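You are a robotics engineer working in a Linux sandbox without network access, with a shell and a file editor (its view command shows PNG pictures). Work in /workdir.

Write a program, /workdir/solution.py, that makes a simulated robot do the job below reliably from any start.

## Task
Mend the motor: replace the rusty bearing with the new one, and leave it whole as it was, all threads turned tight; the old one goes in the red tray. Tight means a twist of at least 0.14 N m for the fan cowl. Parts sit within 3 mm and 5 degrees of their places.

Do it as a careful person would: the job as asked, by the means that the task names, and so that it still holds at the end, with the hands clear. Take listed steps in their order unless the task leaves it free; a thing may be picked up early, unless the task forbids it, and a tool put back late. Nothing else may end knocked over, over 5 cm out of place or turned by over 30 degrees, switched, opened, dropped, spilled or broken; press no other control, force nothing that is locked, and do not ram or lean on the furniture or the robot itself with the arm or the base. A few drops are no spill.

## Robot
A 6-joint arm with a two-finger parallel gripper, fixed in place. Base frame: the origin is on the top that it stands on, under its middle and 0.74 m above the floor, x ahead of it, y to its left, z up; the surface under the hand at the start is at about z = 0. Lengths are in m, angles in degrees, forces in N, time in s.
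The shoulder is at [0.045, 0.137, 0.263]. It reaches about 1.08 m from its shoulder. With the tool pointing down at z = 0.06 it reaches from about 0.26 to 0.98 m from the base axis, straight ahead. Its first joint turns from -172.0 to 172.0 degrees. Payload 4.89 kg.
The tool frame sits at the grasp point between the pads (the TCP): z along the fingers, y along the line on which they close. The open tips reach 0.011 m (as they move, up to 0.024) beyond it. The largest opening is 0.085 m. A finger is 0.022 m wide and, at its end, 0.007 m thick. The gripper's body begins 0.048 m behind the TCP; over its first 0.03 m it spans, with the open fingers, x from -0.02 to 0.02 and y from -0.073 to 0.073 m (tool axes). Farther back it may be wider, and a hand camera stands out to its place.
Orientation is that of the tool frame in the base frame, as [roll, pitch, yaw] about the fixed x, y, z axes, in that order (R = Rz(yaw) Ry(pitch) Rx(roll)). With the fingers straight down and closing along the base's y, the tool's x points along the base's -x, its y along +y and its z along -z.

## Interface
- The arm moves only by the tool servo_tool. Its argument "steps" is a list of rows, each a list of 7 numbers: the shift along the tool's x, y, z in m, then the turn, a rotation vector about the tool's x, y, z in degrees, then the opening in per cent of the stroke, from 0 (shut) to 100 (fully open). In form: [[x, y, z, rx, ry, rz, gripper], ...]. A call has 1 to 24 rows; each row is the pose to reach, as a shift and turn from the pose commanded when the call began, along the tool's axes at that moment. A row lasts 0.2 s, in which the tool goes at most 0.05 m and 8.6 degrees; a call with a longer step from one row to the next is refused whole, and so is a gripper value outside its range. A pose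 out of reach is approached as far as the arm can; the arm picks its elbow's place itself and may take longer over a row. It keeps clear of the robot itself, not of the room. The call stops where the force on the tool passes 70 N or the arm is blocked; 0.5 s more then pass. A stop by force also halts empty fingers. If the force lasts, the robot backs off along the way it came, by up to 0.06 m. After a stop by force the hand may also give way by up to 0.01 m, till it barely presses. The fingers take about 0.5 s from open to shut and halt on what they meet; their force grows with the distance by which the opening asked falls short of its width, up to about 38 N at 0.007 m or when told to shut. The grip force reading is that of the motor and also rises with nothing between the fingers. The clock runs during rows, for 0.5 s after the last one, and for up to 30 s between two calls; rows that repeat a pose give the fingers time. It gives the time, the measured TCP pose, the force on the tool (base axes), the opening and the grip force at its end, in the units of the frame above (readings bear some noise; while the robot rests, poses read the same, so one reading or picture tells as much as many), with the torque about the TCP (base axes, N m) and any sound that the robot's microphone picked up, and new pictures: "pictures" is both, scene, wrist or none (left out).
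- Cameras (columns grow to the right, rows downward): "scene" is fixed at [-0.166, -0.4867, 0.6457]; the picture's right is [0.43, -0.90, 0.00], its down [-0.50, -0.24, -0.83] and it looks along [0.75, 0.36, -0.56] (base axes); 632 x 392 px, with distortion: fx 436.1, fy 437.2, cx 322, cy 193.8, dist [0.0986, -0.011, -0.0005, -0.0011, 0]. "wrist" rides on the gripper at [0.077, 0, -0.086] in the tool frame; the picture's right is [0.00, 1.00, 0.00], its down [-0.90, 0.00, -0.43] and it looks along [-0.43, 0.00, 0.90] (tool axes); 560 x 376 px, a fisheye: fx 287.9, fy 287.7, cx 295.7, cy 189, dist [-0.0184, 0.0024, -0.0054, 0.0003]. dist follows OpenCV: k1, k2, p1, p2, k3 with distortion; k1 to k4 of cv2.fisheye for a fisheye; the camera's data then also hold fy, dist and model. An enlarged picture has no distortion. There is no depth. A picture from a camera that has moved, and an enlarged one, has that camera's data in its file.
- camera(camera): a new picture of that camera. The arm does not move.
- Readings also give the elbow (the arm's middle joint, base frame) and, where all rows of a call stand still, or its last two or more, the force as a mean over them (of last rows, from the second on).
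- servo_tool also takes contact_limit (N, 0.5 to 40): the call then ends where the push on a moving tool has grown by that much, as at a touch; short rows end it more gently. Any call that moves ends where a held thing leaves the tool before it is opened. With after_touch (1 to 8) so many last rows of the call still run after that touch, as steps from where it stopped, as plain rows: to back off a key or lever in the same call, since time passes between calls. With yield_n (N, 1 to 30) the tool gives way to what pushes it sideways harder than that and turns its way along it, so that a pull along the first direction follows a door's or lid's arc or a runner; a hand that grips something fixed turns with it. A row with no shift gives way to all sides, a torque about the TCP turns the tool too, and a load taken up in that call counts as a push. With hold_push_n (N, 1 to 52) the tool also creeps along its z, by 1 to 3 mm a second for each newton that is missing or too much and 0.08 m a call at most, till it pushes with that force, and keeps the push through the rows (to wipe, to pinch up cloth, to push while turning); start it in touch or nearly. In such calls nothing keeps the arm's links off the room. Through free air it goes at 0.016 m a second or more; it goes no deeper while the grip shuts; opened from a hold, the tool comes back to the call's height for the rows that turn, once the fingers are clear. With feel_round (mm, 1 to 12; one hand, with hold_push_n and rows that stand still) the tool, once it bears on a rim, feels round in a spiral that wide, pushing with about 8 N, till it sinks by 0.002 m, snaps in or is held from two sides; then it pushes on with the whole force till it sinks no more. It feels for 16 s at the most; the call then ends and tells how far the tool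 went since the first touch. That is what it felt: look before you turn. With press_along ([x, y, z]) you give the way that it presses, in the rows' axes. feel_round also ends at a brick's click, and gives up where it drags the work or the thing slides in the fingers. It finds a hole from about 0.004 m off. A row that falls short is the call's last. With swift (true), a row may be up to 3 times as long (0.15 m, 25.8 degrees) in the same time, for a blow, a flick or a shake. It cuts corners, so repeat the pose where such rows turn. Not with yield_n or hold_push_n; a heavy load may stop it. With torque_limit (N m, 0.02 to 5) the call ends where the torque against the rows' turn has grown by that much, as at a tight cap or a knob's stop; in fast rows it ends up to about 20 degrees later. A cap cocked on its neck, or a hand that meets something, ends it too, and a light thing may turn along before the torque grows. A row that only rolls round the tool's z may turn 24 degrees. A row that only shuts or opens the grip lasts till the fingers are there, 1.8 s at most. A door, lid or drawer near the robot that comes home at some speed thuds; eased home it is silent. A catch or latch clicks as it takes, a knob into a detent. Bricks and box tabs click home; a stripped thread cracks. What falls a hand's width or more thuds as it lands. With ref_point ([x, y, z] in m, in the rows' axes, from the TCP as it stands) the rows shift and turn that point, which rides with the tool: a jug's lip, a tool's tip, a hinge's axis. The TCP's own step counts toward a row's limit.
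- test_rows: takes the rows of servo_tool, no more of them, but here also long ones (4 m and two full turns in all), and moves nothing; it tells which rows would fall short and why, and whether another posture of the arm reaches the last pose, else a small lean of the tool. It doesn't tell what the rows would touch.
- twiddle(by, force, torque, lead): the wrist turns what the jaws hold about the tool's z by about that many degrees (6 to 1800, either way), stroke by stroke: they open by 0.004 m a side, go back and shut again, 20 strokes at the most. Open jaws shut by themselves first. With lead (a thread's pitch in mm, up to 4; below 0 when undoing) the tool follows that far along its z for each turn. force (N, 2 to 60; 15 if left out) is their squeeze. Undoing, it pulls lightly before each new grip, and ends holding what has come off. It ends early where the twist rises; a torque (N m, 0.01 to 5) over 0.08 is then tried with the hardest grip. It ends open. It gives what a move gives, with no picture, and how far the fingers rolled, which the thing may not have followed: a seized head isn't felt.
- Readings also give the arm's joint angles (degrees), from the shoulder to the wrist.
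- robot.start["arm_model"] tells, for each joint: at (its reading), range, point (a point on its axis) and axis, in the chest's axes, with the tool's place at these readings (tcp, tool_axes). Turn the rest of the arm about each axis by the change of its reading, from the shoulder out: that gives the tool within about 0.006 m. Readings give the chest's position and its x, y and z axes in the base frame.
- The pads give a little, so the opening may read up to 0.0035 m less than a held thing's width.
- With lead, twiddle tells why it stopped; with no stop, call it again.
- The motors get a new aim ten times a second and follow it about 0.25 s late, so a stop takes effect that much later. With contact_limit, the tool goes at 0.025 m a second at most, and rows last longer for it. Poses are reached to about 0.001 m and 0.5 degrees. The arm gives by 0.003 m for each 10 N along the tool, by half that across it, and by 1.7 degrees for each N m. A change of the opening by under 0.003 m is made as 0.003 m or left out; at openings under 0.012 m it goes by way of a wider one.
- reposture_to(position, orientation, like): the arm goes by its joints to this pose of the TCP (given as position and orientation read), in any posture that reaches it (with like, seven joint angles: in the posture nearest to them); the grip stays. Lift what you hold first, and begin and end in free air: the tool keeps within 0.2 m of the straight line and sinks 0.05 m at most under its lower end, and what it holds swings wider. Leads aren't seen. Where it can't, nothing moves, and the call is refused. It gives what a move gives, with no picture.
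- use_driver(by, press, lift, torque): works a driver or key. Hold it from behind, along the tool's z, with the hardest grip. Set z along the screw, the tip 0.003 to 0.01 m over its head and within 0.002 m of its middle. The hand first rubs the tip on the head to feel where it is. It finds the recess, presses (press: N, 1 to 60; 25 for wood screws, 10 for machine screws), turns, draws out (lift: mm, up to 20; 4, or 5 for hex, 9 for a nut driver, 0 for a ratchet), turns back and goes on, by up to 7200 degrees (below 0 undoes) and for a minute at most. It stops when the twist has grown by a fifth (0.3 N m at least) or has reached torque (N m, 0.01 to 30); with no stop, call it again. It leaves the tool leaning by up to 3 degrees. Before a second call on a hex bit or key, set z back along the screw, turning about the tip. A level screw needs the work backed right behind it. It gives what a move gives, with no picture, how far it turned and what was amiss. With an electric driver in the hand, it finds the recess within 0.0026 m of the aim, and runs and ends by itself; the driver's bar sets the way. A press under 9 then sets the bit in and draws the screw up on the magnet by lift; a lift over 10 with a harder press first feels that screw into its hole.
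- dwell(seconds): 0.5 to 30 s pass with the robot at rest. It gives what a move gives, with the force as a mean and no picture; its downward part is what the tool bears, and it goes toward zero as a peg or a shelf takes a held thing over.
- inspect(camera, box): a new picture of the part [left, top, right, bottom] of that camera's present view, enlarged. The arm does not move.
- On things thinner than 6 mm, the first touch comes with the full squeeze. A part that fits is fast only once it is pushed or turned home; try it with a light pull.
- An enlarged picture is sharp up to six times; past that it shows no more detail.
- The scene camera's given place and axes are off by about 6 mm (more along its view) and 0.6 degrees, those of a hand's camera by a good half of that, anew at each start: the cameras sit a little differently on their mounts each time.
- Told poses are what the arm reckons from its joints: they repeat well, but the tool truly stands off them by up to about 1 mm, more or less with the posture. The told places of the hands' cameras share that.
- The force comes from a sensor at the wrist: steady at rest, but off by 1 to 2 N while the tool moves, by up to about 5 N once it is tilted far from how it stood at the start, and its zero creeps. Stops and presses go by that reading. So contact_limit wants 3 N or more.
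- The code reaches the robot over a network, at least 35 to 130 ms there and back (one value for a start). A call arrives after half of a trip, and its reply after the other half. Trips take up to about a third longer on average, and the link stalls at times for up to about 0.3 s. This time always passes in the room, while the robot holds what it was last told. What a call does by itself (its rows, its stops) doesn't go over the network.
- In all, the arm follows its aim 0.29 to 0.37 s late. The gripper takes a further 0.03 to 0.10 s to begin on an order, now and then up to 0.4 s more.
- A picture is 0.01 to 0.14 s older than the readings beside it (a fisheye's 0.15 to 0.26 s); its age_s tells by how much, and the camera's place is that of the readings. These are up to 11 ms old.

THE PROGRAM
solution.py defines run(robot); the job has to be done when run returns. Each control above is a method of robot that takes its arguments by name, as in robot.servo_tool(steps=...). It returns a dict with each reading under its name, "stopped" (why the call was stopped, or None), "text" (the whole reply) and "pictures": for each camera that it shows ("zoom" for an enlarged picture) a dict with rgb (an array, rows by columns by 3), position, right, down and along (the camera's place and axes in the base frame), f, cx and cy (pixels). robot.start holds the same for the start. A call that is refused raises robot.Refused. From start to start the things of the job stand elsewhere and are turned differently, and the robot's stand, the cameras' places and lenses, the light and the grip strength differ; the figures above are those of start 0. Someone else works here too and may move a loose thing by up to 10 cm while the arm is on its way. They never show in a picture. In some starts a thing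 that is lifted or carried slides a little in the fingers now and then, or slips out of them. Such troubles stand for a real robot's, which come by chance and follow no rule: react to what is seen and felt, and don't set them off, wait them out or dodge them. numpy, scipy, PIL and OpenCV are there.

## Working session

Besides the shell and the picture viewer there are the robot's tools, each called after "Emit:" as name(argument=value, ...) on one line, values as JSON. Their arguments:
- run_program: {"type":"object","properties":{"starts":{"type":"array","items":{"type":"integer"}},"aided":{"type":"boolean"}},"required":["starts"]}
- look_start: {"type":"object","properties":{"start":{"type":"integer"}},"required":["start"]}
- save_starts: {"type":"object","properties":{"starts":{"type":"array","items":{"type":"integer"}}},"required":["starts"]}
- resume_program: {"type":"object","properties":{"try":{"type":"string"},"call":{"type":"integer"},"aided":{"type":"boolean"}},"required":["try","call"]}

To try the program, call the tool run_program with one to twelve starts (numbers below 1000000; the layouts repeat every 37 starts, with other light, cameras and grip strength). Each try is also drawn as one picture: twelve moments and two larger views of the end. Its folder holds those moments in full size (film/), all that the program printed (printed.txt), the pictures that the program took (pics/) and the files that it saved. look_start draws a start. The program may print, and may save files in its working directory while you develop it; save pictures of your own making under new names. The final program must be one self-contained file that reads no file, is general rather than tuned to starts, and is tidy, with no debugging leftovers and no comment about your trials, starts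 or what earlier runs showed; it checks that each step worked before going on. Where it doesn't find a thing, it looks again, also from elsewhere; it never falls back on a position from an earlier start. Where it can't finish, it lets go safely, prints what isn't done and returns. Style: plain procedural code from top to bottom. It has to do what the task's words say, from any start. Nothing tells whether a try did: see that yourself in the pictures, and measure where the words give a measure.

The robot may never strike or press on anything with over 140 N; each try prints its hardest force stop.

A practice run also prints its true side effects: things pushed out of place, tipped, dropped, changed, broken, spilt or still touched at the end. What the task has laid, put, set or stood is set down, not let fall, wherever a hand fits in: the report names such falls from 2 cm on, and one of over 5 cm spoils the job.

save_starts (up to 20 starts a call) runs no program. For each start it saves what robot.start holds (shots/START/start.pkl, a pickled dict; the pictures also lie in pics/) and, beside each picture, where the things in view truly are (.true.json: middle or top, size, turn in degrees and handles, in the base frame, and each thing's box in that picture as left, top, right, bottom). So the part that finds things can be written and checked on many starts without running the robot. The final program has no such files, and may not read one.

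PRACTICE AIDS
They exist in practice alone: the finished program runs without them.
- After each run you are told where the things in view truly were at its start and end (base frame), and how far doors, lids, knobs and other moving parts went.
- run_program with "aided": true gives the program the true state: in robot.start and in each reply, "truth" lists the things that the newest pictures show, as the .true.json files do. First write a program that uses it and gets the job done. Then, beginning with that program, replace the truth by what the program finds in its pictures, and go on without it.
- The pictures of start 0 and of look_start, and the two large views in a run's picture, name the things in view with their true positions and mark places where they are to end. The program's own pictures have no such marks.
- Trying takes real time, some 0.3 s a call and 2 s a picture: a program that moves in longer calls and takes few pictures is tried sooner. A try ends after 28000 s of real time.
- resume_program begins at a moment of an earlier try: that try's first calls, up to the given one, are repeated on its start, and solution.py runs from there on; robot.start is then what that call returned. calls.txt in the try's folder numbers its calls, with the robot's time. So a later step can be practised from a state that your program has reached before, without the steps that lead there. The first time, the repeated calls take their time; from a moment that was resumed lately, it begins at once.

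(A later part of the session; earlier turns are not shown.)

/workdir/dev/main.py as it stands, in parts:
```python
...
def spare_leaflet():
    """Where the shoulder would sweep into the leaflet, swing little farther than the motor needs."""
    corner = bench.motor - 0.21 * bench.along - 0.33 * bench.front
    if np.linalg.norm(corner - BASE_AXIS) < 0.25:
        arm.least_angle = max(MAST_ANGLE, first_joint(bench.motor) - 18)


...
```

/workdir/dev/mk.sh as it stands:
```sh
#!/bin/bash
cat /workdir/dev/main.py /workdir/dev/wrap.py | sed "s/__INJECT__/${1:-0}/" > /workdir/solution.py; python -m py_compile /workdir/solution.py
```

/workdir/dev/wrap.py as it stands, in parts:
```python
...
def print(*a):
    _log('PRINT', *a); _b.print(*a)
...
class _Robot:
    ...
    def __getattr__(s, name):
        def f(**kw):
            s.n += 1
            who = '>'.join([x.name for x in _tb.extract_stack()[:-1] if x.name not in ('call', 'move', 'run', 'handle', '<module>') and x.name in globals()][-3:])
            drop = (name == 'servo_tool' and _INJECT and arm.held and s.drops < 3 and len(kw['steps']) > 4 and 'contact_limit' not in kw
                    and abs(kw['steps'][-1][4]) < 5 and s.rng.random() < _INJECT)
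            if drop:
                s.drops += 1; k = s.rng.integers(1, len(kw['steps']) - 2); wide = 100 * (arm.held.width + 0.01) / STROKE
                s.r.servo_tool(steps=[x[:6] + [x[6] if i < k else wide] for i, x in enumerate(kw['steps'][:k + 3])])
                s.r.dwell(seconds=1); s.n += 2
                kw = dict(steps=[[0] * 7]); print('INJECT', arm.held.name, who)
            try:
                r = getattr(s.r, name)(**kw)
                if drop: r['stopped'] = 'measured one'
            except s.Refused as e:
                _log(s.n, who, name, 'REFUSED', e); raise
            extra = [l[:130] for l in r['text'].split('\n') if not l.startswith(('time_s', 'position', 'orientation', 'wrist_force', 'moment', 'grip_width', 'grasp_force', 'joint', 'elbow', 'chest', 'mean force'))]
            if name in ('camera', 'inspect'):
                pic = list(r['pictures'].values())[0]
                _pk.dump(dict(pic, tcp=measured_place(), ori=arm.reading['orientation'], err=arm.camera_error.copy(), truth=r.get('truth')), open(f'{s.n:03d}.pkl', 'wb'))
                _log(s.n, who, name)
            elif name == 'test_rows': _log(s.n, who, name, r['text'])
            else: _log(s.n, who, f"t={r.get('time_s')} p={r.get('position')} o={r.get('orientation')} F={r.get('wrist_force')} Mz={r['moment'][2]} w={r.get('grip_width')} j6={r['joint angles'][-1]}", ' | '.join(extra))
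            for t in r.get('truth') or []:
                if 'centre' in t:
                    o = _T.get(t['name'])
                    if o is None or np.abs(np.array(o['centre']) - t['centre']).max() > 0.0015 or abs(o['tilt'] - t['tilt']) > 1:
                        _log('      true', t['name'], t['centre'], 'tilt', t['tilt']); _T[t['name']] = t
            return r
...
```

Emit:
run_program(starts=[148,149,150,152,153,155,157,158], aided=true)

```text
start 148: the program ran to its end; ended at 643 s after 274 calls; force stops 0; side effects: none; picture: runs/047_start148/film.png
truly, at the start (base frame, m): new bearing middle [0.768, -0.273, 0.009], turned -32.0 degrees; motor fan middle [0.55, -0.165, 0.129], turned 0.0 degrees; fan cowl middle [0.55, -0.165, 0.116], turned 0.0 degrees; red tray top [0.31, -0.19, 0.004], turned 0.0 degrees; red tray middle [0.31, -0.19, 0.015], turned 0.0 degrees; leaflet middle [0.619, 0.054, 0.133], turned -2.0 degrees
truly, at the end (base frame, m): motor fan middle [0.55, -0.165, 0.129], turned 0.0 degrees; fan cowl middle [0.55, -0.165, 0.116], turned -1.0 degrees; rusty bearing middle [0.308, -0.192, 0.009], turned -10.0 degrees; red tray top [0.31, -0.19, 0.004], turned 0.0 degrees; leaflet middle [0.619, 0.054, 0.133], turned -2.0 degrees; red tray middle [0.31, -0.19, 0.015], turned 0.0 degrees; white spares tray middle [0.768, -0.273, 0.007], turned -32.0 degrees
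The motor is mended and the rusty bearing lies in the red tray.

start 149: the program ran to its end; ended at 907 s after 368 calls; force stops 0; side effects: none; picture: runs/047_start149/film.png
truly, at the start (base frame, m): new bearing middle [0.737, -0.341, 0.009], turned -7.0 degrees; motor fan middle [0.55, -0.215, 0.129], turned 0.0 degrees; fan cowl middle [0.55, -0.215, 0.116], turned 0.0 degrees; red tray top [0.31, -0.24, 0.004], turned 0.0 degrees; red tray middle [0.31, -0.24, 0.015], turned 0.0 degrees; leaflet middle [0.54, -0.027, 0.133], turned -5.0 degrees
truly, at the end (base frame, m): motor fan middle [0.55, -0.215, 0.129], turned 0.0 degrees; fan cowl middle [0.55, -0.215, 0.116], turned 17.0 degrees; rusty bearing middle [0.312, -0.239, 0.009], turned -13.0 degrees; red tray top [0.31, -0.24, 0.004], turned 0.0 degrees; leaflet middle [0.54, -0.027, 0.133], turned -5.0 degrees; white spares tray middle [0.737, -0.341, 0.007], turned -7.0 degrees; red tray middle [0.31, -0.24, 0.015], turned 0.0 degrees
INJECT fan cowl take>rise
fan cowl: it slipped out of the fingers
end shield: it slipped out of the fingers
end shield: it had to be stood up first
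The motor is mended and the rusty bearing lies in the red tray.

start 150: the program ran to its end; ended at 1119 s after 456 calls; force stops 0; side effects: none; picture: runs/047_start150/film.png
truly, at the start (base frame, m): new bearing middle [0.613, -0.275, 0.009], turned 21.0 degrees; motor fan middle [0.55, -0.115, 0.129], turned 0.0 degrees; fan cowl middle [0.55, -0.115, 0.116], turned 0.0 degrees; red tray top [0.31, -0.14, 0.004], turned 0.0 degrees; leaflet middle [0.499, 0.119, 0.133], turned 10.0 degrees
truly, at the end (base frame, m): motor fan middle [0.55, -0.115, 0.129], turned 0.0 degrees; fan cowl middle [0.55, -0.115, 0.116], turned -152.0 degrees; rusty bearing middle [0.304, -0.145, 0.009], turned -6.0 degrees; red tray top [0.31, -0.14, 0.004], turned 0.0 degrees; leaflet middle [0.499, 0.119, 0.133], turned 10.0 degrees; white spares tray middle [0.614, -0.275, 0.007], turned 21.0 degrees; red tray middle [0.31, -0.14, 0.015], turned 0.0 degrees
INJECT fan cowl take>rise
fan cowl: it slipped out of the fingers
INJECT fan cowl park>set_down>go_over
fan cowl: it slipped out of the fingers
fan cowl: it had to be stood up first
INJECT end shield park>set_down>go_over
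end shield: it slipped out of the fingers
The motor is mended and the rusty bearing lies in the red tray.

start 152: the program ran to its end; ended at 1126 s after 463 calls; force stops 0; side effects: none; picture: runs/047_start152/film.png
truly, at the start (base frame, m): new bearing middle [0.329, -0.385, 0.008], turned 111.0 degrees; motor fan middle [0.266, -0.601, 0.129], turned 90.0 degrees; fan cowl middle [0.266, -0.601, 0.116], turned 90.0 degrees; red tray top [0.291, -0.841, 0.004], turned 90.0 degrees; leaflet middle [-0.044, -0.599, 0.133], turned 87.0 degrees
truly, at the end (base frame, m): motor fan middle [0.266, -0.601, 0.129], turned -76.0 degrees; fan cowl middle [0.266, -0.601, 0.116], turned -88.0 degrees; rusty bearing middle [0.29, -0.841, 0.008], turned 87.0 degrees; red tray top [0.291, -0.841, 0.004], turned 90.0 degrees; white spares tray middle [0.329, -0.385, 0.007], turned 111.0 degrees; leaflet middle [-0.044, -0.599, 0.133], turned 87.0 degrees; red tray middle [0.291, -0.841, 0.015], turned 90.0 degrees
fan: it slipped out of the fingers
fan: it had to be stood up first
The motor is mended and the rusty bearing lies in the red tray.

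start 153: the program ran to its end; ended at 773 s after 333 calls; force stops 0; side effects: none; picture: runs/047_start153/film.png
truly, at the start (base frame, m): new bearing middle [0.725, -0.275, 0.009], turned 36.0 degrees; motor fan middle [0.5, -0.215, 0.129], turned 0.0 degrees; fan cowl middle [0.5, -0.215, 0.116], turned 0.0 degrees; red tray top [0.26, -0.24, 0.004], turned 0.0 degrees
truly, at the end (base frame, m): motor fan middle [0.5, -0.215, 0.129], turned 0.0 degrees; fan cowl middle [0.5, -0.215, 0.116], turned 4.0 degrees; rusty bearing middle [0.263, -0.244, 0.009], turned -83.0 degrees; red tray top [0.26, -0.24, 0.004], turned 0.0 degrees; leaflet middle [0.459, 0.037, 0.133], turned -4.0 degrees; red tray middle [0.26, -0.24, 0.015], turned 0.0 degrees; white spares tray middle [0.725, -0.275, 0.007], turned 36.0 degrees
INJECT fan cowl park>free_spot>go_over
fan cowl: it slipped out of the fingers
INJECT fan cowl take>rise
fan cowl: it slipped out of the fingers
The motor is mended and the rusty bearing lies in the red tray.

start 155: the program ran to its end; ended at 711 s after 289 calls; force stops 0; side effects: none; picture: runs/047_start155/film.png
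truly, at the start (base frame, m): new bearing middle [0.268, -0.371, 0.008], turned 73.0 degrees; motor fan middle [0.165, -0.6, 0.129], turned 90.0 degrees; fan cowl middle [0.165, -0.6, 0.116], turned 90.0 degrees; red tray top [0.19, -0.84, 0.004], turned 90.0 degrees; white spares tray middle [0.268, -0.371, 0.007], turned 73.0 degrees
truly, at the end (base frame, m): motor fan middle [0.165, -0.6, 0.129], turned 90.0 degrees; fan cowl middle [0.165, -0.6, 0.116], turned -88.0 degrees; rusty bearing middle [0.189, -0.84, 0.008], turned 89.0 degrees; red tray top [0.19, -0.84, 0.004], turned 90.0 degrees; leaflet middle [-0.068, -0.476, 0.133], turned 73.0 degrees; red tray middle [0.19, -0.84, 0.015], turned 90.0 degrees; white spares tray middle [0.268, -0.371, 0.007], turned 73.0 degrees
The motor is mended and the rusty bearing lies in the red tray.

start 157: the program ran to its end; ended at 1395 s after 557 calls; force stops 0; side effects: none; picture: runs/047_start157/film.png
truly, at the start (base frame, m): new bearing middle [0.77, -0.136, 0.009], turned -22.0 degrees; motor fan middle [0.6, -0.165, 0.129], turned 0.0 degrees; fan cowl middle [0.6, -0.165, 0.116], turned 0.0 degrees; red tray top [0.36, -0.19, 0.004], turned 0.0 degrees; leaflet middle [0.534, 0.099, 0.133], turned -4.0 degrees
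truly, at the end (base frame, m): motor fan middle [0.6, -0.165, 0.129], turned -30.0 degrees; fan cowl middle [0.6, -0.165, 0.116], turned 123.0 degrees; rusty bearing middle [0.365, -0.189, 0.009], turned -1.0 degrees; red tray top [0.36, -0.19, 0.004], turned 0.0 degrees; leaflet middle [0.534, 0.099, 0.133], turned -4.0 degrees; white spares tray middle [0.77, -0.136, 0.007], turned -22.0 degrees; red tray middle [0.36, -0.19, 0.015], turned 0.0 degrees
INJECT fan park>set_down>go_over
fan: it slipped out of the fingers
fan: it had to be stood up first
fan: it is not between the fingers
INJECT end shield take>rise
end shield: it slipped out of the fingers
end shield: it had to be stood up first
The motor is mended and the rusty bearing lies in the red tray.

start 158: the program ran to its end; ended at 713 s after 311 calls; force stops 0; side effects: none; picture: runs/047_start158/film.png
truly, at the start (base frame, m): new bearing middle [0.773, -0.119, 0.009], turned 12.0 degrees; motor fan middle [0.6, -0.165, 0.129], turned 0.0 degrees; fan cowl middle [0.6, -0.165, 0.116], turned 0.0 degrees; red tray top [0.36, -0.19, 0.004], turned 0.0 degrees; leaflet middle [0.535, 0.067, 0.133], turned 2.0 degrees
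truly, at the end (base frame, m): motor fan middle [0.6, -0.165, 0.129], turned 1.0 degrees; fan cowl middle [0.6, -0.165, 0.116], turned 1.0 degrees; rusty bearing middle [0.365, -0.19, 0.009], turned 0.0 degrees; red tray top [0.36, -0.19, 0.004], turned 0.0 degrees; leaflet middle [0.535, 0.067, 0.133], turned 2.0 degrees; white spares tray middle [0.773, -0.119, 0.007], turned 12.0 degrees; red tray middle [0.36, -0.19, 0.015], turned 0.0 degrees
INJECT fan park>set_down>go_over
fan: it slipped out of the fingers
INJECT fan take>rise
fan: it slipped out of the fingers
The motor is mended and the rusty bearing lies in the red tray.
```

```bash
cd /workdir; cp dev/main.py solution.py; python -m py_compile solution.py; grep -n -i -E "truth|pickle|open\(|inject|debug" solution.py; wc -l solution.py
```

```text
1016 solution.py
```

Emit:
run_program(starts=[20,21,22,23,24,25])

```text
start 20: the program ran to its end; ended at 894 s after 386 calls; force stops 0; side effects: none; picture: runs/048_start20/film.png
truly, at the start (base frame, m): new bearing middle [0.724, -0.248, 0.009], turned 10.0 degrees; motor fan middle [0.55, -0.115, 0.129], turned 0.0 degrees; fan cowl middle [0.55, -0.115, 0.116], turned 0.0 degrees; red tray top [0.31, -0.14, 0.004], turned 0.0 degrees
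truly, at the end (base frame, m): motor fan middle [0.55, -0.115, 0.129], turned -4.0 degrees; fan cowl middle [0.55, -0.115, 0.116], turned 2.0 degrees; rusty bearing middle [0.303, -0.144, 0.009], turned -6.0 degrees; red tray top [0.31, -0.14, 0.004], turned 0.0 degrees; leaflet middle [0.589, 0.063, 0.133], turned 7.0 degrees; white spares tray middle [0.724, -0.248, 0.007], turned 10.0 degrees; red tray middle [0.31, -0.14, 0.015], turned 0.0 degrees
end shield: it slipped out of the fingers
end shield: it had to be stood up first
end shield: it is not between the fingers
new bearing: it slipped out of the fingers
The motor is mended and the rusty bearing lies in the red tray.

start 21: the program ran to its end; ended at 640 s after 283 calls; force stops 0; side effects: none; picture: runs/048_start21/film.png
truly, at the start (base frame, m): new bearing middle [0.402, -0.263, 0.009], turned 145.0 degrees; motor fan middle [0.6, -0.235, 0.129], turned -180.0 degrees; fan cowl middle [0.6, -0.235, 0.116], turned -180.0 degrees; red tray top [0.84, -0.21, 0.004], turned -180.0 degrees; white spares tray middle [0.402, -0.263, 0.007], turned 145.0 degrees
truly, at the end (base frame, m): motor fan middle [0.6, -0.235, 0.129], turned 180.0 degrees; fan cowl middle [0.6, -0.235, 0.116], turned -1.0 degrees; rusty bearing middle [0.839, -0.212, 0.009], turned 179.0 degrees; red tray top [0.84, -0.21, 0.004], turned 180.0 degrees; leaflet middle [0.725, -0.464, 0.133], turned 168.0 degrees; white spares tray middle [0.402, -0.263, 0.007], turned 145.0 degrees; red tray middle [0.84, -0.21, 0.015], turned 180.0 degrees
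The motor is mended and the rusty bearing lies in the red tray.

start 22: the program ran to its end; ended at 665 s after 281 calls; force stops 0; side effects: none; picture: runs/048_start22/film.png
truly, at the start (base frame, m): new bearing middle [0.748, -0.168, 0.009], turned -36.0 degrees; motor fan middle [0.5, -0.165, 0.129], turned 0.0 degrees; fan cowl middle [0.5, -0.165, 0.116], turned 0.0 degrees; red tray top [0.26, -0.19, 0.004], turned 0.0 degrees; leaflet middle [0.413, 0.059, 0.133], turned -2.0 degrees; white spares tray middle [0.748, -0.168, 0.007], turned -36.0 degrees
truly, at the end (base frame, m): motor fan middle [0.5, -0.165, 0.129], turned 0.0 degrees; fan cowl middle [0.5, -0.165, 0.116], turned 1.0 degrees; rusty bearing middle [0.258, -0.185, 0.009], turned -104.0 degrees; red tray top [0.26, -0.19, 0.004], turned 0.0 degrees; leaflet middle [0.458, 0.045, 0.133], turned -2.0 degrees; red tray middle [0.26, -0.19, 0.015], turned 0.0 degrees; white spares tray middle [0.748, -0.168, 0.007], turned -36.0 degrees
The motor is mended and the rusty bearing lies in the red tray.

start 23: the program ran to its end; ended at 639 s after 278 calls; force stops 0; side effects: none; picture: runs/048_start23/film.png
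truly, at the start (base frame, m): new bearing middle [0.617, -0.118, 0.009], turned 30.0 degrees; motor fan middle [0.45, -0.215, 0.129], turned 0.0 degrees; fan cowl middle [0.45, -0.215, 0.116], turned 0.0 degrees; red tray top [0.21, -0.24, 0.004], turned 0.0 degrees; red tray middle [0.21, -0.24, 0.015], turned 0.0 degrees
truly, at the end (base frame, m): motor fan middle [0.45, -0.215, 0.129], turned 0.0 degrees; fan cowl middle [0.45, -0.215, 0.116], turned 2.0 degrees; rusty bearing middle [0.221, -0.237, 0.009], turned -100.0 degrees; red tray top [0.21, -0.24, 0.004], turned 0.0 degrees; white spares tray middle [0.617, -0.118, 0.007], turned 30.0 degrees; red tray middle [0.21, -0.24, 0.015], turned 0.0 degrees; leaflet middle [0.563, 0.081, 0.133], turned -1.0 degrees
The motor is mended and the rusty bearing lies in the red tray.

start 24: the program ran to its end; ended at 638 s after 280 calls; force stops 0; side effects: none; picture: runs/048_start24/film.png
truly, at the start (base frame, m): new bearing middle [0.465, -0.546, 0.009], turned -56.0 degrees; motor fan middle [0.343, -0.435, 0.129], turned -45.0 degrees; fan cowl middle [0.343, -0.435, 0.116], turned -45.0 degrees; red tray top [0.156, -0.283, 0.004], turned -45.0 degrees; leaflet middle [0.609, -0.328, 0.133], turned -64.0 degrees; red tray middle [0.156, -0.283, 0.015], turned -45.0 degrees; white spares tray middle [0.465, -0.546, 0.007], turned -56.0 degrees
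truly, at the end (base frame, m): motor fan middle [0.343, -0.435, 0.129], turned -46.0 degrees; fan cowl middle [0.343, -0.435, 0.116], turned -42.0 degrees; rusty bearing middle [0.154, -0.284, 0.009], turned -48.0 degrees; red tray top [0.156, -0.283, 0.004], turned -45.0 degrees; white spares tray middle [0.465, -0.546, 0.007], turned -56.0 degrees; leaflet middle [0.609, -0.328, 0.133], turned -64.0 degrees; red tray middle [0.156, -0.283, 0.015], turned -45.0 degrees
The motor is mended and the rusty bearing lies in the red tray.

start 25: the program ran to its end; ended at 722 s after 311 calls; force stops 0; side effects: none; picture: runs/048_start25/film.png
truly, at the start (base frame, m): new bearing middle [0.228, -0.604, 0.009], turned -59.0 degrees; motor fan middle [0.272, -0.435, 0.129], turned -45.0 degrees; fan cowl middle [0.272, -0.435, 0.116], turned -45.0 degrees; red tray top [0.085, -0.283, 0.004], turned -45.0 degrees; red tray middle [0.085, -0.283, 0.015], turned -45.0 degrees
truly, at the end (base frame, m): motor fan middle [0.272, -0.435, 0.129], turned -45.0 degrees; fan cowl middle [0.272, -0.435, 0.116], turned -41.0 degrees; rusty bearing middle [0.078, -0.272, 0.009], turned -165.0 degrees; red tray top [0.085, -0.283, 0.004], turned -45.0 degrees; leaflet middle [0.489, -0.375, 0.133], turned -57.0 degrees; white spares tray middle [0.228, -0.604, 0.007], turned -59.0 degrees; red tray middle [0.085, -0.283, 0.015], turned -45.0 degrees
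end shield: it slipped out of the fingers
The motor is mended and the rusty bearing lies in the red tray.
```

View /workdir/runs/048_start22/film.png

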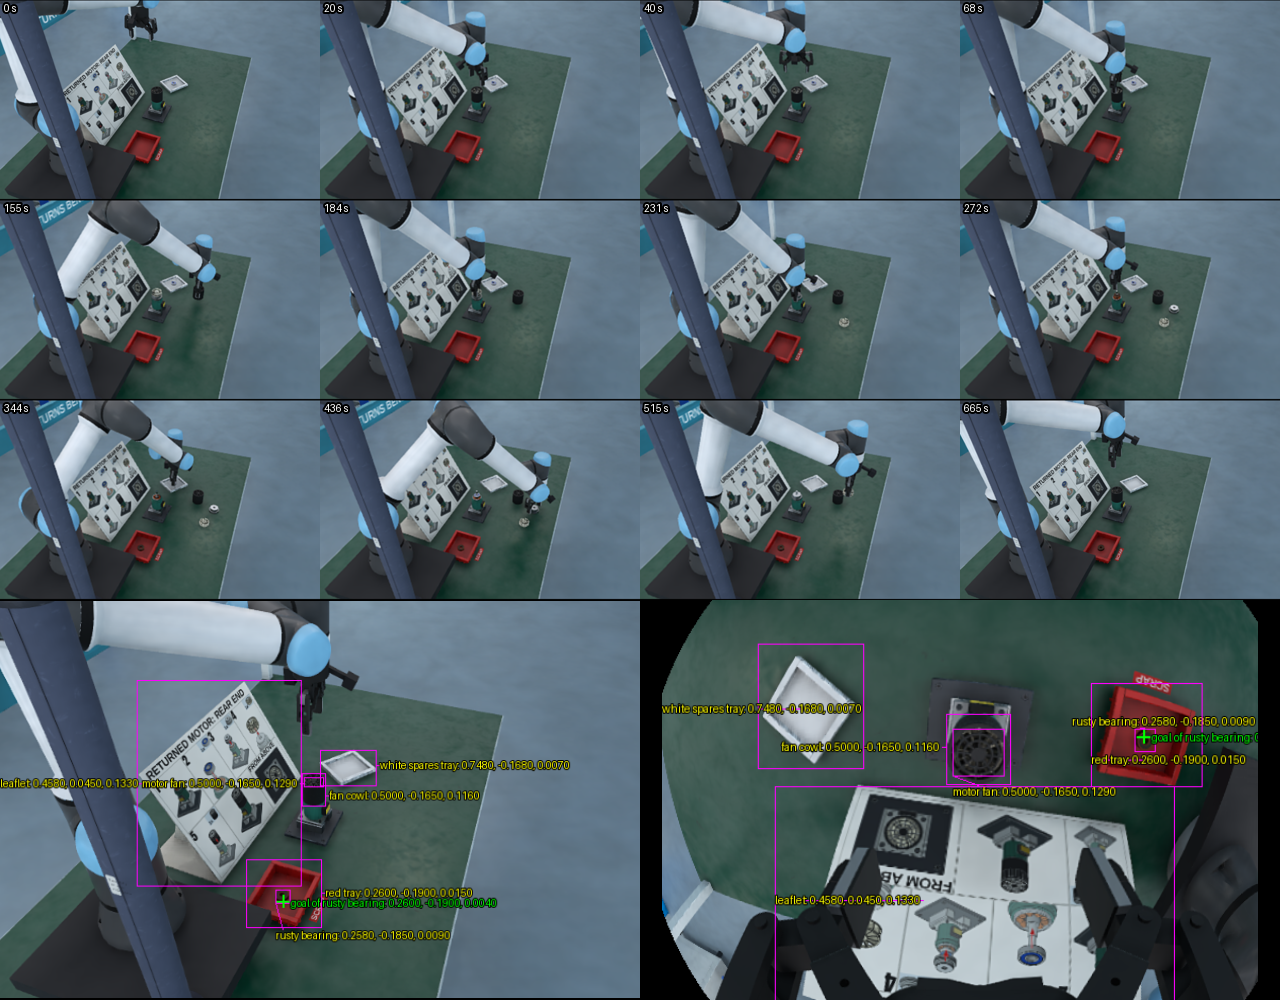

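View /workdir/runs/048_start20/film.png

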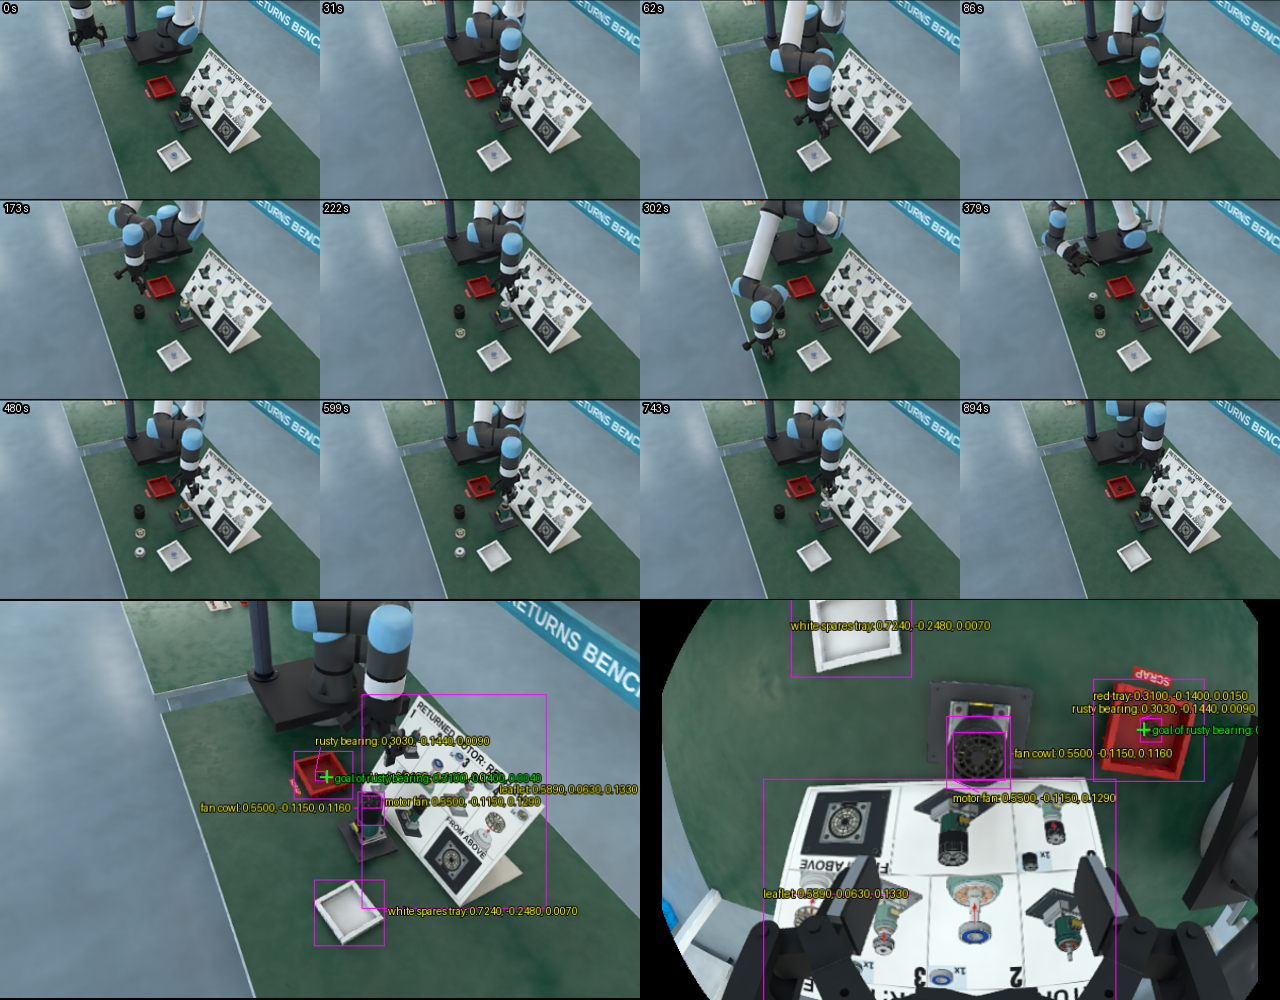

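```bash
cd /workdir; cp dev/main.py dev/main_v6.py; sed -i 's/if np.linalg.norm(corner - BASE_AXIS) < 0.25:/if np.linalg.norm(corner - BASE_AXIS) < 0.295:/' dev/main.py; sed -i "s/ j6={r\['joint angles'\]\[-1\]}/ j6={r['joint angles'][-1]} j1={r['joint angles'][0]} j2={r['joint angles'][1]}/" dev/wrap.py; grep -c "j1=" dev/wrap.py; dev/mk.sh
```

```text
1
```

Emit:
run_program(starts=[59,190,60,62,58,57], aided=true)

```text
start 59: the program ran to its end; ended at 678 s after 301 calls; force stops 0; side effects: none; picture: runs/049_start59/film.png
truly, at the start (base frame, m): new bearing middle [0.748, -0.168, 0.009], turned -36.0 degrees; motor fan middle [0.5, -0.165, 0.129], turned 0.0 degrees; fan cowl middle [0.5, -0.165, 0.116], turned 0.0 degrees; red tray top [0.26, -0.19, 0.004], turned 0.0 degrees; leaflet middle [0.413, 0.059, 0.133], turned -2.0 degrees; white spares tray middle [0.748, -0.168, 0.007], turned -36.0 degrees
truly, at the end (base frame, m): motor fan middle [0.5, -0.165, 0.129], turned 0.0 degrees; fan cowl middle [0.5, -0.165, 0.116], turned 2.0 degrees; rusty bearing middle [0.259, -0.184, 0.009], turned -104.0 degrees; red tray top [0.26, -0.19, 0.004], turned 0.0 degrees; leaflet middle [0.46, 0.044, 0.133], turned -2.0 degrees; red tray middle [0.26, -0.19, 0.015], turned 0.0 degrees; white spares tray middle [0.748, -0.168, 0.007], turned -36.0 degrees
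The motor is mended and the rusty bearing lies in the red tray.

start 190: the program ran to its end; ended at 729 s after 291 calls; force stops 0; side effects: none; picture: runs/049_start190/film.png
truly, at the start (base frame, m): new bearing middle [0.725, -0.275, 0.009], turned 36.0 degrees; motor fan middle [0.5, -0.215, 0.129], turned 0.0 degrees; fan cowl middle [0.5, -0.215, 0.116], turned 0.0 degrees; red tray top [0.26, -0.24, 0.004], turned 0.0 degrees
truly, at the end (base frame, m): motor fan middle [0.5, -0.215, 0.129], turned 0.0 degrees; fan cowl middle [0.5, -0.215, 0.116], turned 3.0 degrees; rusty bearing middle [0.262, -0.249, 0.009], turned -77.0 degrees; red tray top [0.26, -0.24, 0.004], turned 0.0 degrees; leaflet middle [0.462, 0.033, 0.133], turned -3.0 degrees; white spares tray middle [0.725, -0.276, 0.007], turned 36.0 degrees; red tray middle [0.26, -0.24, 0.015], turned 0.0 degrees
The motor is mended and the rusty bearing lies in the red tray.

start 60: the program ran to its end; ended at 680 s after 277 calls; force stops 0; side effects: none; picture: runs/049_start60/film.png
truly, at the start (base frame, m): new bearing middle [0.617, -0.118, 0.009], turned 30.0 degrees; motor fan middle [0.45, -0.215, 0.129], turned 0.0 degrees; fan cowl middle [0.45, -0.215, 0.116], turned 0.0 degrees; red tray top [0.21, -0.24, 0.004], turned 0.0 degrees; white spares tray middle [0.617, -0.118, 0.007], turned 30.0 degrees
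truly, at the end (base frame, m): motor fan middle [0.45, -0.215, 0.129], turned -2.0 degrees; fan cowl middle [0.45, -0.215, 0.116], turned 3.0 degrees; rusty bearing middle [0.218, -0.238, 0.009], turned -99.0 degrees; red tray top [0.21, -0.24, 0.004], turned 0.0 degrees; white spares tray middle [0.617, -0.118, 0.007], turned 30.0 degrees; red tray middle [0.21, -0.24, 0.015], turned 0.0 degrees; leaflet middle [0.563, 0.081, 0.133], turned -1.0 degrees
The motor is mended and the rusty bearing lies in the red tray.

start 62: the program ran to its end; ended at 742 s after 315 calls; force stops 0; side effects: none; picture: runs/049_start62/film.png
truly, at the start (base frame, m): new bearing middle [0.228, -0.604, 0.009], turned -59.0 degrees; motor fan middle [0.272, -0.435, 0.129], turned -45.0 degrees; fan cowl middle [0.272, -0.435, 0.116], turned -45.0 degrees; red tray top [0.085, -0.283, 0.004], turned -45.0 degrees; white spares tray middle [0.228, -0.604, 0.007], turned -59.0 degrees; red tray middle [0.085, -0.283, 0.015], turned -45.0 degrees
truly, at the end (base frame, m): motor fan middle [0.272, -0.435, 0.129], turned -45.0 degrees; fan cowl middle [0.272, -0.435, 0.116], turned -43.0 degrees; rusty bearing middle [0.088, -0.281, 0.009], turned -102.0 degrees; red tray top [0.085, -0.283, 0.004], turned -45.0 degrees; leaflet middle [0.489, -0.375, 0.133], turned -57.0 degrees; white spares tray middle [0.228, -0.604, 0.007], turned -59.0 degrees; red tray middle [0.085, -0.283, 0.015], turned -45.0 degrees
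rusty bearing: it slipped out of the fingers
The motor is mended and the rusty bearing lies in the red tray.

start 58: the program ran to its end; ended at 658 s after 282 calls; force stops 0; side effects: none; picture: runs/049_start58/film.png
truly, at the start (base frame, m): new bearing middle [0.402, -0.263, 0.009], turned 145.0 degrees; motor fan middle [0.6, -0.235, 0.129], turned -180.0 degrees; fan cowl middle [0.6, -0.235, 0.116], turned -180.0 degrees; red tray top [0.84, -0.21, 0.004], turned -180.0 degrees; white spares tray middle [0.402, -0.263, 0.007], turned 145.0 degrees
truly, at the end (base frame, m): motor fan middle [0.6, -0.235, 0.129], turned 180.0 degrees; fan cowl middle [0.6, -0.235, 0.116], turned 1.0 degrees; rusty bearing middle [0.838, -0.213, 0.009], turned 179.0 degrees; red tray top [0.84, -0.21, 0.004], turned 180.0 degrees; leaflet middle [0.725, -0.464, 0.133], turned 168.0 degrees; white spares tray middle [0.402, -0.263, 0.007], turned 145.0 degrees; red tray middle [0.84, -0.21, 0.015], turned 180.0 degrees
The motor is mended and the rusty bearing lies in the red tray.

start 57: the program ran to its end; ended at 685 s after 282 calls; force stops 0; side effects: none; picture: runs/049_start57/film.png
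truly, at the start (base frame, m): new bearing middle [0.724, -0.248, 0.009], turned 10.0 degrees; motor fan middle [0.55, -0.115, 0.129], turned 0.0 degrees; fan cowl middle [0.55, -0.115, 0.116], turned 0.0 degrees; red tray top [0.31, -0.14, 0.004], turned 0.0 degrees; white spares tray middle [0.724, -0.248, 0.007], turned 10.0 degrees; leaflet middle [0.589, 0.063, 0.133], turned 7.0 degrees; red tray middle [0.31, -0.14, 0.015], turned 0.0 degrees
truly, at the end (base frame, m): motor fan middle [0.55, -0.115, 0.129], turned 0.0 degrees; fan cowl middle [0.55, -0.115, 0.116], turned -1.0 degrees; rusty bearing middle [0.311, -0.14, 0.009], turned -4.0 degrees; red tray top [0.31, -0.14, 0.004], turned 0.0 degrees; leaflet middle [0.589, 0.063, 0.133], turned 7.0 degrees; white spares tray middle [0.724, -0.248, 0.007], turned 10.0 degrees; red tray middle [0.31, -0.14, 0.015], turned 0.0 degrees
The motor is mended and the rusty bearing lies in the red tray.
```

```bash
cd /workdir; cat > dev/t21.py <<'E'
import re,sys,glob
for f in sorted(glob.glob(sys.argv[1])):
    print('==',f); hist=[]
    for l in open(f):
        m=re.match(r'(\d+) (\S+) t=(\S+) p=\[(.*?)\].*j1=(\S+) j2=(\S+)',l)
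        if m: hist.append((m[1],m[2],m[3],m[4],float(m[5]),float(m[6])))
        m=re.match(r'\s+true leaflet \[(.*?)\]',l)
        if m:
            print('  leaflet',m[1],'| last',hist[-1:], '| min j1',min([h[4] for h in hist],default=None),'max j2',max([h[5] for h in hist],default=None)); hist=[]
E
python dev/t21.py 'runs/049*/log.txt'; head -60 runs/049_start59/log.txt | cut -c1-210
```

```text
== runs/049_start190/log.txt
  leaflet 0.443, 0.038, 0.133 | last [('7', 'find_motor>approach', '50.5', '0.4696, -0.21, 0.3602', -44.1, -5.8)] | min j1 -44.1 max j2 20.7
  leaflet 0.459, 0.034, 0.133 | last [('55', 'take>look_on_motor>go_over', '207.7', '0.5002, -0.2154, 0.2092', -42.0, 7.5)] | min j1 -55.3 max j2 47.8
  leaflet 0.461, 0.034, 0.133 | last [('80', 'take>look_on_motor>go_over', '255.2', '0.5007, -0.2151, 0.2098', -41.8, 7.6)] | min j1 -59.8 max j2 40.2
== runs/049_start57/log.txt
  leaflet 0.589, 0.063, 0.133 | last [] | min j1 None max j2 None
== runs/049_start58/log.txt
  leaflet 0.725, -0.464, 0.133 | last [('3', 'find_motor>approach', '9.2', '0.6152, -0.2398, 0.3598', -36.2, 14.3)] | min j1 -36.2 max j2 14.3
== runs/049_start59/log.txt
  leaflet 0.413, 0.059, 0.133 | last [] | min j1 None max j2 None
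  leaflet 0.431, 0.051, 0.133 | last [('3', 'find_motor>approach', '8.7', '0.4849, -0.1491, 0.3602', -36.7, -7.3)] | min j1 -36.7 max j2 4.6
  leaflet 0.433, 0.051, 0.133 | last [('37', 'take>unscrew', '134.3', '0.5004, -0.1647, 0.1377', -37.3, 13.0)] | min j1 -37.4 max j2 44.3
  leaflet 0.456, 0.044, 0.133 | last [('42', 'park>set_down>go_over', '145.3', '0.6528, -0.3368, 0.21', -40.9, 30.9)] | min j1 -52.9 max j2 30.9
  leaflet 0.458, 0.044, 0.133 | last [('68', 'park>set_down>go_over', '199.5', '0.5084, -0.4064, 0.0533', -55.0, 36.2)] | min j1 -55.0 max j2 44.5
  leaflet 0.46, 0.044, 0.133 | last [('213', 'refit>put_on_shaft>go_over', '476.9', '0.5006, -0.1651, 0.21', -37.2, 5.0)] | min j1 -55.2 max j2 49.7
== runs/049_start60/log.txt
  leaflet 0.563, 0.081, 0.133 | last [('3', 'find_motor>approach', '8.2', '0.4552, -0.2002, 0.3599', -44.4, -8.3)] | min j1 -44.4 max j2 7.6
== runs/049_start62/log.txt
  leaflet 0.489, -0.375, 0.133 | last [('3', 'find_motor>approach', '17.3', '0.2846, -0.4251, 0.3601', -78.4, -2.7)] | min j1 -111.9 max j2 13.7
1 find_motor camera
      true new bearing [0.748, -0.168, 0.009] tilt 0
      true motor fan [0.5, -0.165, 0.129] tilt 0
      true fan cowl [0.5, -0.165, 0.116] tilt 0
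      true leaflet [0.413, 0.059, 0.133] tilt 0
      true white spares tray [0.748, -0.168, 0.007] tilt 0
2 find_motor>approach t=2.0 p=[0.5897, -0.0575, 0.3529] o=[180.0, 0.1, -180.0] F=[0.0, 0.0, -0.3] Mz=0.0 w=0.085 j6=-20.8 j1=-20.8 j2=4.6 
3 find_motor>approach t=8.7 p=[0.4849, -0.1491, 0.3602] o=[180.0, 0.1, -180.0] F=[-0.1, 0.4, 0.2] Mz=0.01 w=0.085 j6=-36.7 j1=-36.7 j2=-7.3 
      true leaflet [0.431, 0.051, 0.133] tilt 0
      true red tray [0.26, -0.19, 0.015] tilt 0
4 find_motor>go_over t=13.8 p=[0.4852, -0.1502, 0.3204] o=[-180.0, 0.3, 23.2] F=[-0.1, 0.1, 0.8] Mz=0.03 w=0.085 j6=120.2 j1=-36.6 j2=-5.5 
5 look_at>look_at>close_up inspect
      true rear end shield [0.5, -0.165, 0.108] tilt 0
      face fan cowl [ 0.4984 -0.1662  0.1404] share 0.72 tilt 1.4 OK
6 find_motor>calibrate>go_over t=15.8 p=[0.4984, -0.1655, 0.2106] o=[179.8, 0.0, 22.7] F=[-0.2, 0.2, 0.7] Mz=0.02 w=0.085 j6=120.0 j1=-37.2 j2=4.6 
7 look_at>look_at>close_up inspect
      face fan cowl [ 0.4985 -0.1657  0.1403] share 0.79 tilt 0.5 OK
8 calibrate>go_over>rise t=17.4 p=[0.4983, -0.1655, 0.2106] o=[179.8, 0.0, 22.7] F=[-0.4, 0.4, 0.5] Mz=0.02 w=0.085 j6=120.0 j1=-37.2 j2=4.6 
9 find_motor>calibrate>go_over t=21.7 p=[0.4984, -0.1662, 0.2101] o=[-179.9, 0.1, 142.6] F=[0.3, 0.0, 0.6] Mz=0.01 w=0.085 j6=0.1 j1=-37.3 j2=4.7 
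10 look_at>look_at>close_up inspect
      face fan cowl [ 0.5019 -0.166   0.1399] share 0.81 tilt 0.6 OK
11 find_motor>calibrate>go_over t=26.2 p=[0.4986, -0.166, 0.2098] o=[-179.9, 0.1, -97.3] F=[0.2, 0.0, 0.6] Mz=0.0 w=0.085 j6=-120.1 j1=-37.4 j2=4.7 
12 look_at>look_at>close_up inspect
      face fan cowl [ 0.5003 -0.163   0.1401] share 0.85 tilt 0.4 OK
13 survey>turn_round>go_over t=28.4 p=[0.5004, -0.1641, 0.36] o=[179.9, 0.0, -96.8] F=[0.0, 0.1, 0.4] Mz=0.0 w=0.085 j6=-120.2 j1=-37.0 j2=-4.3 
14 survey>wrist_picture camera
15 survey>turn_round>go_over t=32.8 p=[0.5, -0.1649, 0.3596] o=[179.9, 0.1, 142.9] F=[0.2, 0.2, 0.4] Mz=0.01 w=0.085 j6=-0.1 j1=-37.2 j2=-4.4 
16 survey>wrist_picture camera
17 survey>turn_round>go_over t=37.1 p=[0.5001, -0.1649, 0.3603] o=[180.0, 0.0, 23.0] F=[0.1, 0.4, 0.3] Mz=0.02 w=0.085 j6=119.9 j1=-37.1 j2=-4.3 
18 survey>wrist_picture camera
19 search_bench>viewpoints>go_over t=42.3 p=[0.5008, -0.1646, 0.2572] o=[-179.9, -0.2, -162.9] F=[0.4, 0.1, 0.4] Mz=0.02 w=0.085 j6=-54.0 j1=-36.9 j2=1.0 
20 search_bench>viewpoints>go_over t=45.5 p=[0.5001, -0.1645, 0.2095] o=[179.7, 0.0, -84.0] F=[-0.2, 0.2, 0.8] Mz=0.02 w=0.085 j6=-133.0 j1=-37.0 j2=5.0 
21 search_bench>look_around>wrist_picture camera
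22 look_at>look_at>close_up inspect
      face new bearing [ 0.7481 -0.1686  0.0125] share 0.93 tilt 0.5 OK
23 search_bench>look_around>go_over t=48.5 p=[0.7482, -0.168, 0.2103] o=[179.7, 0.0, -84.0] F=[-0.3, 0.0, 0.8] Mz=0.01 w=0.085 j6=-120.6 j1=-24.6 j2=34.3 
24 search_bench>look_around>go_over t=55.1 p=[0.7481, -0.1682, 0.0725] o=[179.7, 0.0, -84.0] F=[0.1, 0.1, 0.7] Mz=0.04 w=0.085 j6=-120.6 j1=-24.6 j2=44.3 
25 look_at>look_at>close_up inspect
      face new bearing [ 0.7484 -0.1681  0.0131] share 0.97 tilt 0.4 OK
26 take>open_to t=56.6 p=[0.7481, -0.1682, 0.0725] o=[179.7, 0.0, -84.0] F=[0.0, -0.1, 0.7] Mz=0.03 w=0.085 j6=-120.6 j1=-24.6 j2=44.3 
27 look_on_motor>go_over>rise t=59.1 p=[0.7482, -0.168, 0.2101] o=[179.7, 0.0, -84.0] F=[0.0, 0.6, 0.4] Mz=-0.01 w=0.085 j6=-120.6 j1=-24.6 j2=34.3 
28 take>look_on_motor>go_over t=61.6 p=[0.5002, -0.1646, 0.2095] o=[-180.0, 0.1, -84.0] F=[0.1, 0.1, 0.1] Mz=0.0 w=0.085 j6=-133.1 j1=-37.1 j2=5.0 
29 take>look_on_motor>go_over t=63.0 p=[0.5005, -0.1647, 0.2039] o=[-180.0, 0.1, -84.0] F=[0.1, 0.1, 1.1] Mz=0.02 w=0.085 j6=-133.1 j1=-37.1 j2=5.5 
30 look_at>look_at>close_up inspect
      face fan cowl [ 0.5001 -0.165   0.1441] share 0.84 tilt 0.5 OK
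31 take>grasp>open_to t=64.6 p=[0.5005, -0.1647, 0.2039] o=[-180.0, 0.1, -84.0] F=[0.3, 0.1, 0.9] Mz=0.01 w=0.0811 j6=-133.1 j1=-37.1 j2=5.5 
32 grasp>reach_round>go_over t=65.9 p=[0.5005, -0.1647, 0.2039] o=[-180.0, 0.1, -84.0] F=[0.0, 0.1, 1.0] Mz=0.01 w=0.0811 j6=-133.1 j1=-37.1 j2=5.5 
33 grasp>reach_round>go_over t=68.2 p=[0.5001, -0.1647, 0.1729] o=[-180.0, 0.1, -84.0] F=[0.3, 0.5, 0.4] Mz=0.03 w=0.0811 j6=-133.1 j1=-37.1 j2=8.7 
34 grasp>reach_round>lower t=71.8 p=[0.5002, -0.1648, 0.1282] o=[-180.0, 0.1, -84.0] F=[-0.1, 0.1, 1.3] Mz=0.02 w=0.0811 j6=-133.1 j1=-37.1 j2=14.2 
35 look_at>look_at>close_up inspect
      face fan cowl [ 0.5006 -0.165   0.144 ] share 0.86 tilt 0.8 OK
36 take>grasp>open_to t=73.5 p=[0.5002, -0.1649, 0.1287] o=[-180.0, 0.0, -84.0] F=[-0.1, 0.0, 1.4] Mz=0.02 w=0.0562 j6=-133.1 j1=-37.1 j2=14.1 
37 take>unscrew t=134.3 p=[0.5004, -0.1647, 0.1377] o=[-179.8, 0.6, -64.5] F=[-0.1, -0.2, 0.2] Mz=0.0 w=0.0562 j6=-152.8 j1=-37.3 j2=13.0 fingers rolled: -740.0 | strokes: 5 | stopped: it has come off its threa
      true fan cowl [0.5, -0.165, 0.124] tilt 0
      true leaflet [0.433, 0.051, 0.133] tilt 0
38 take>rise t=137.8 p=[0.5005, -0.1645, 0.1929] o=[-179.8, 0.6, -64.5] F=[-0.4, 0.4, 0.1] Mz=0.01 w=0.0562 j6=-152.8 j1=-37.3 j2=6.7 
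      true fan cowl [0.5, -0.165, 0.18] tilt 0
39 take>rise t=139.1 p=[0.5003, -0.1642, 0.2098] o=[-179.8, 0.6, -64.5] F=[-0.3, 0.5, -0.2] Mz=0.01 w=0.0562 j6=-152.8 j1=-37.3 j2=5.0 
      true fan cowl [0.5, -0.164, 0.196] tilt 0
40 park>free_spot>go_over t=142.6 p=[0.5249, -0.3938, 0.2096] o=[180.0, -0.1, -83.4] F=[-0.2, 0.4, 0.2] Mz=0.02 w=0.0562 j6=-149.5 j1=-52.9 j2=22.1 
```

```bash
cd /workdir; cp dev/main_v6.py dev/main.py; cp dev/main.py solution.py; cmp solution.py runs/048_start20/solution.py && echo same
```

```text
same
```

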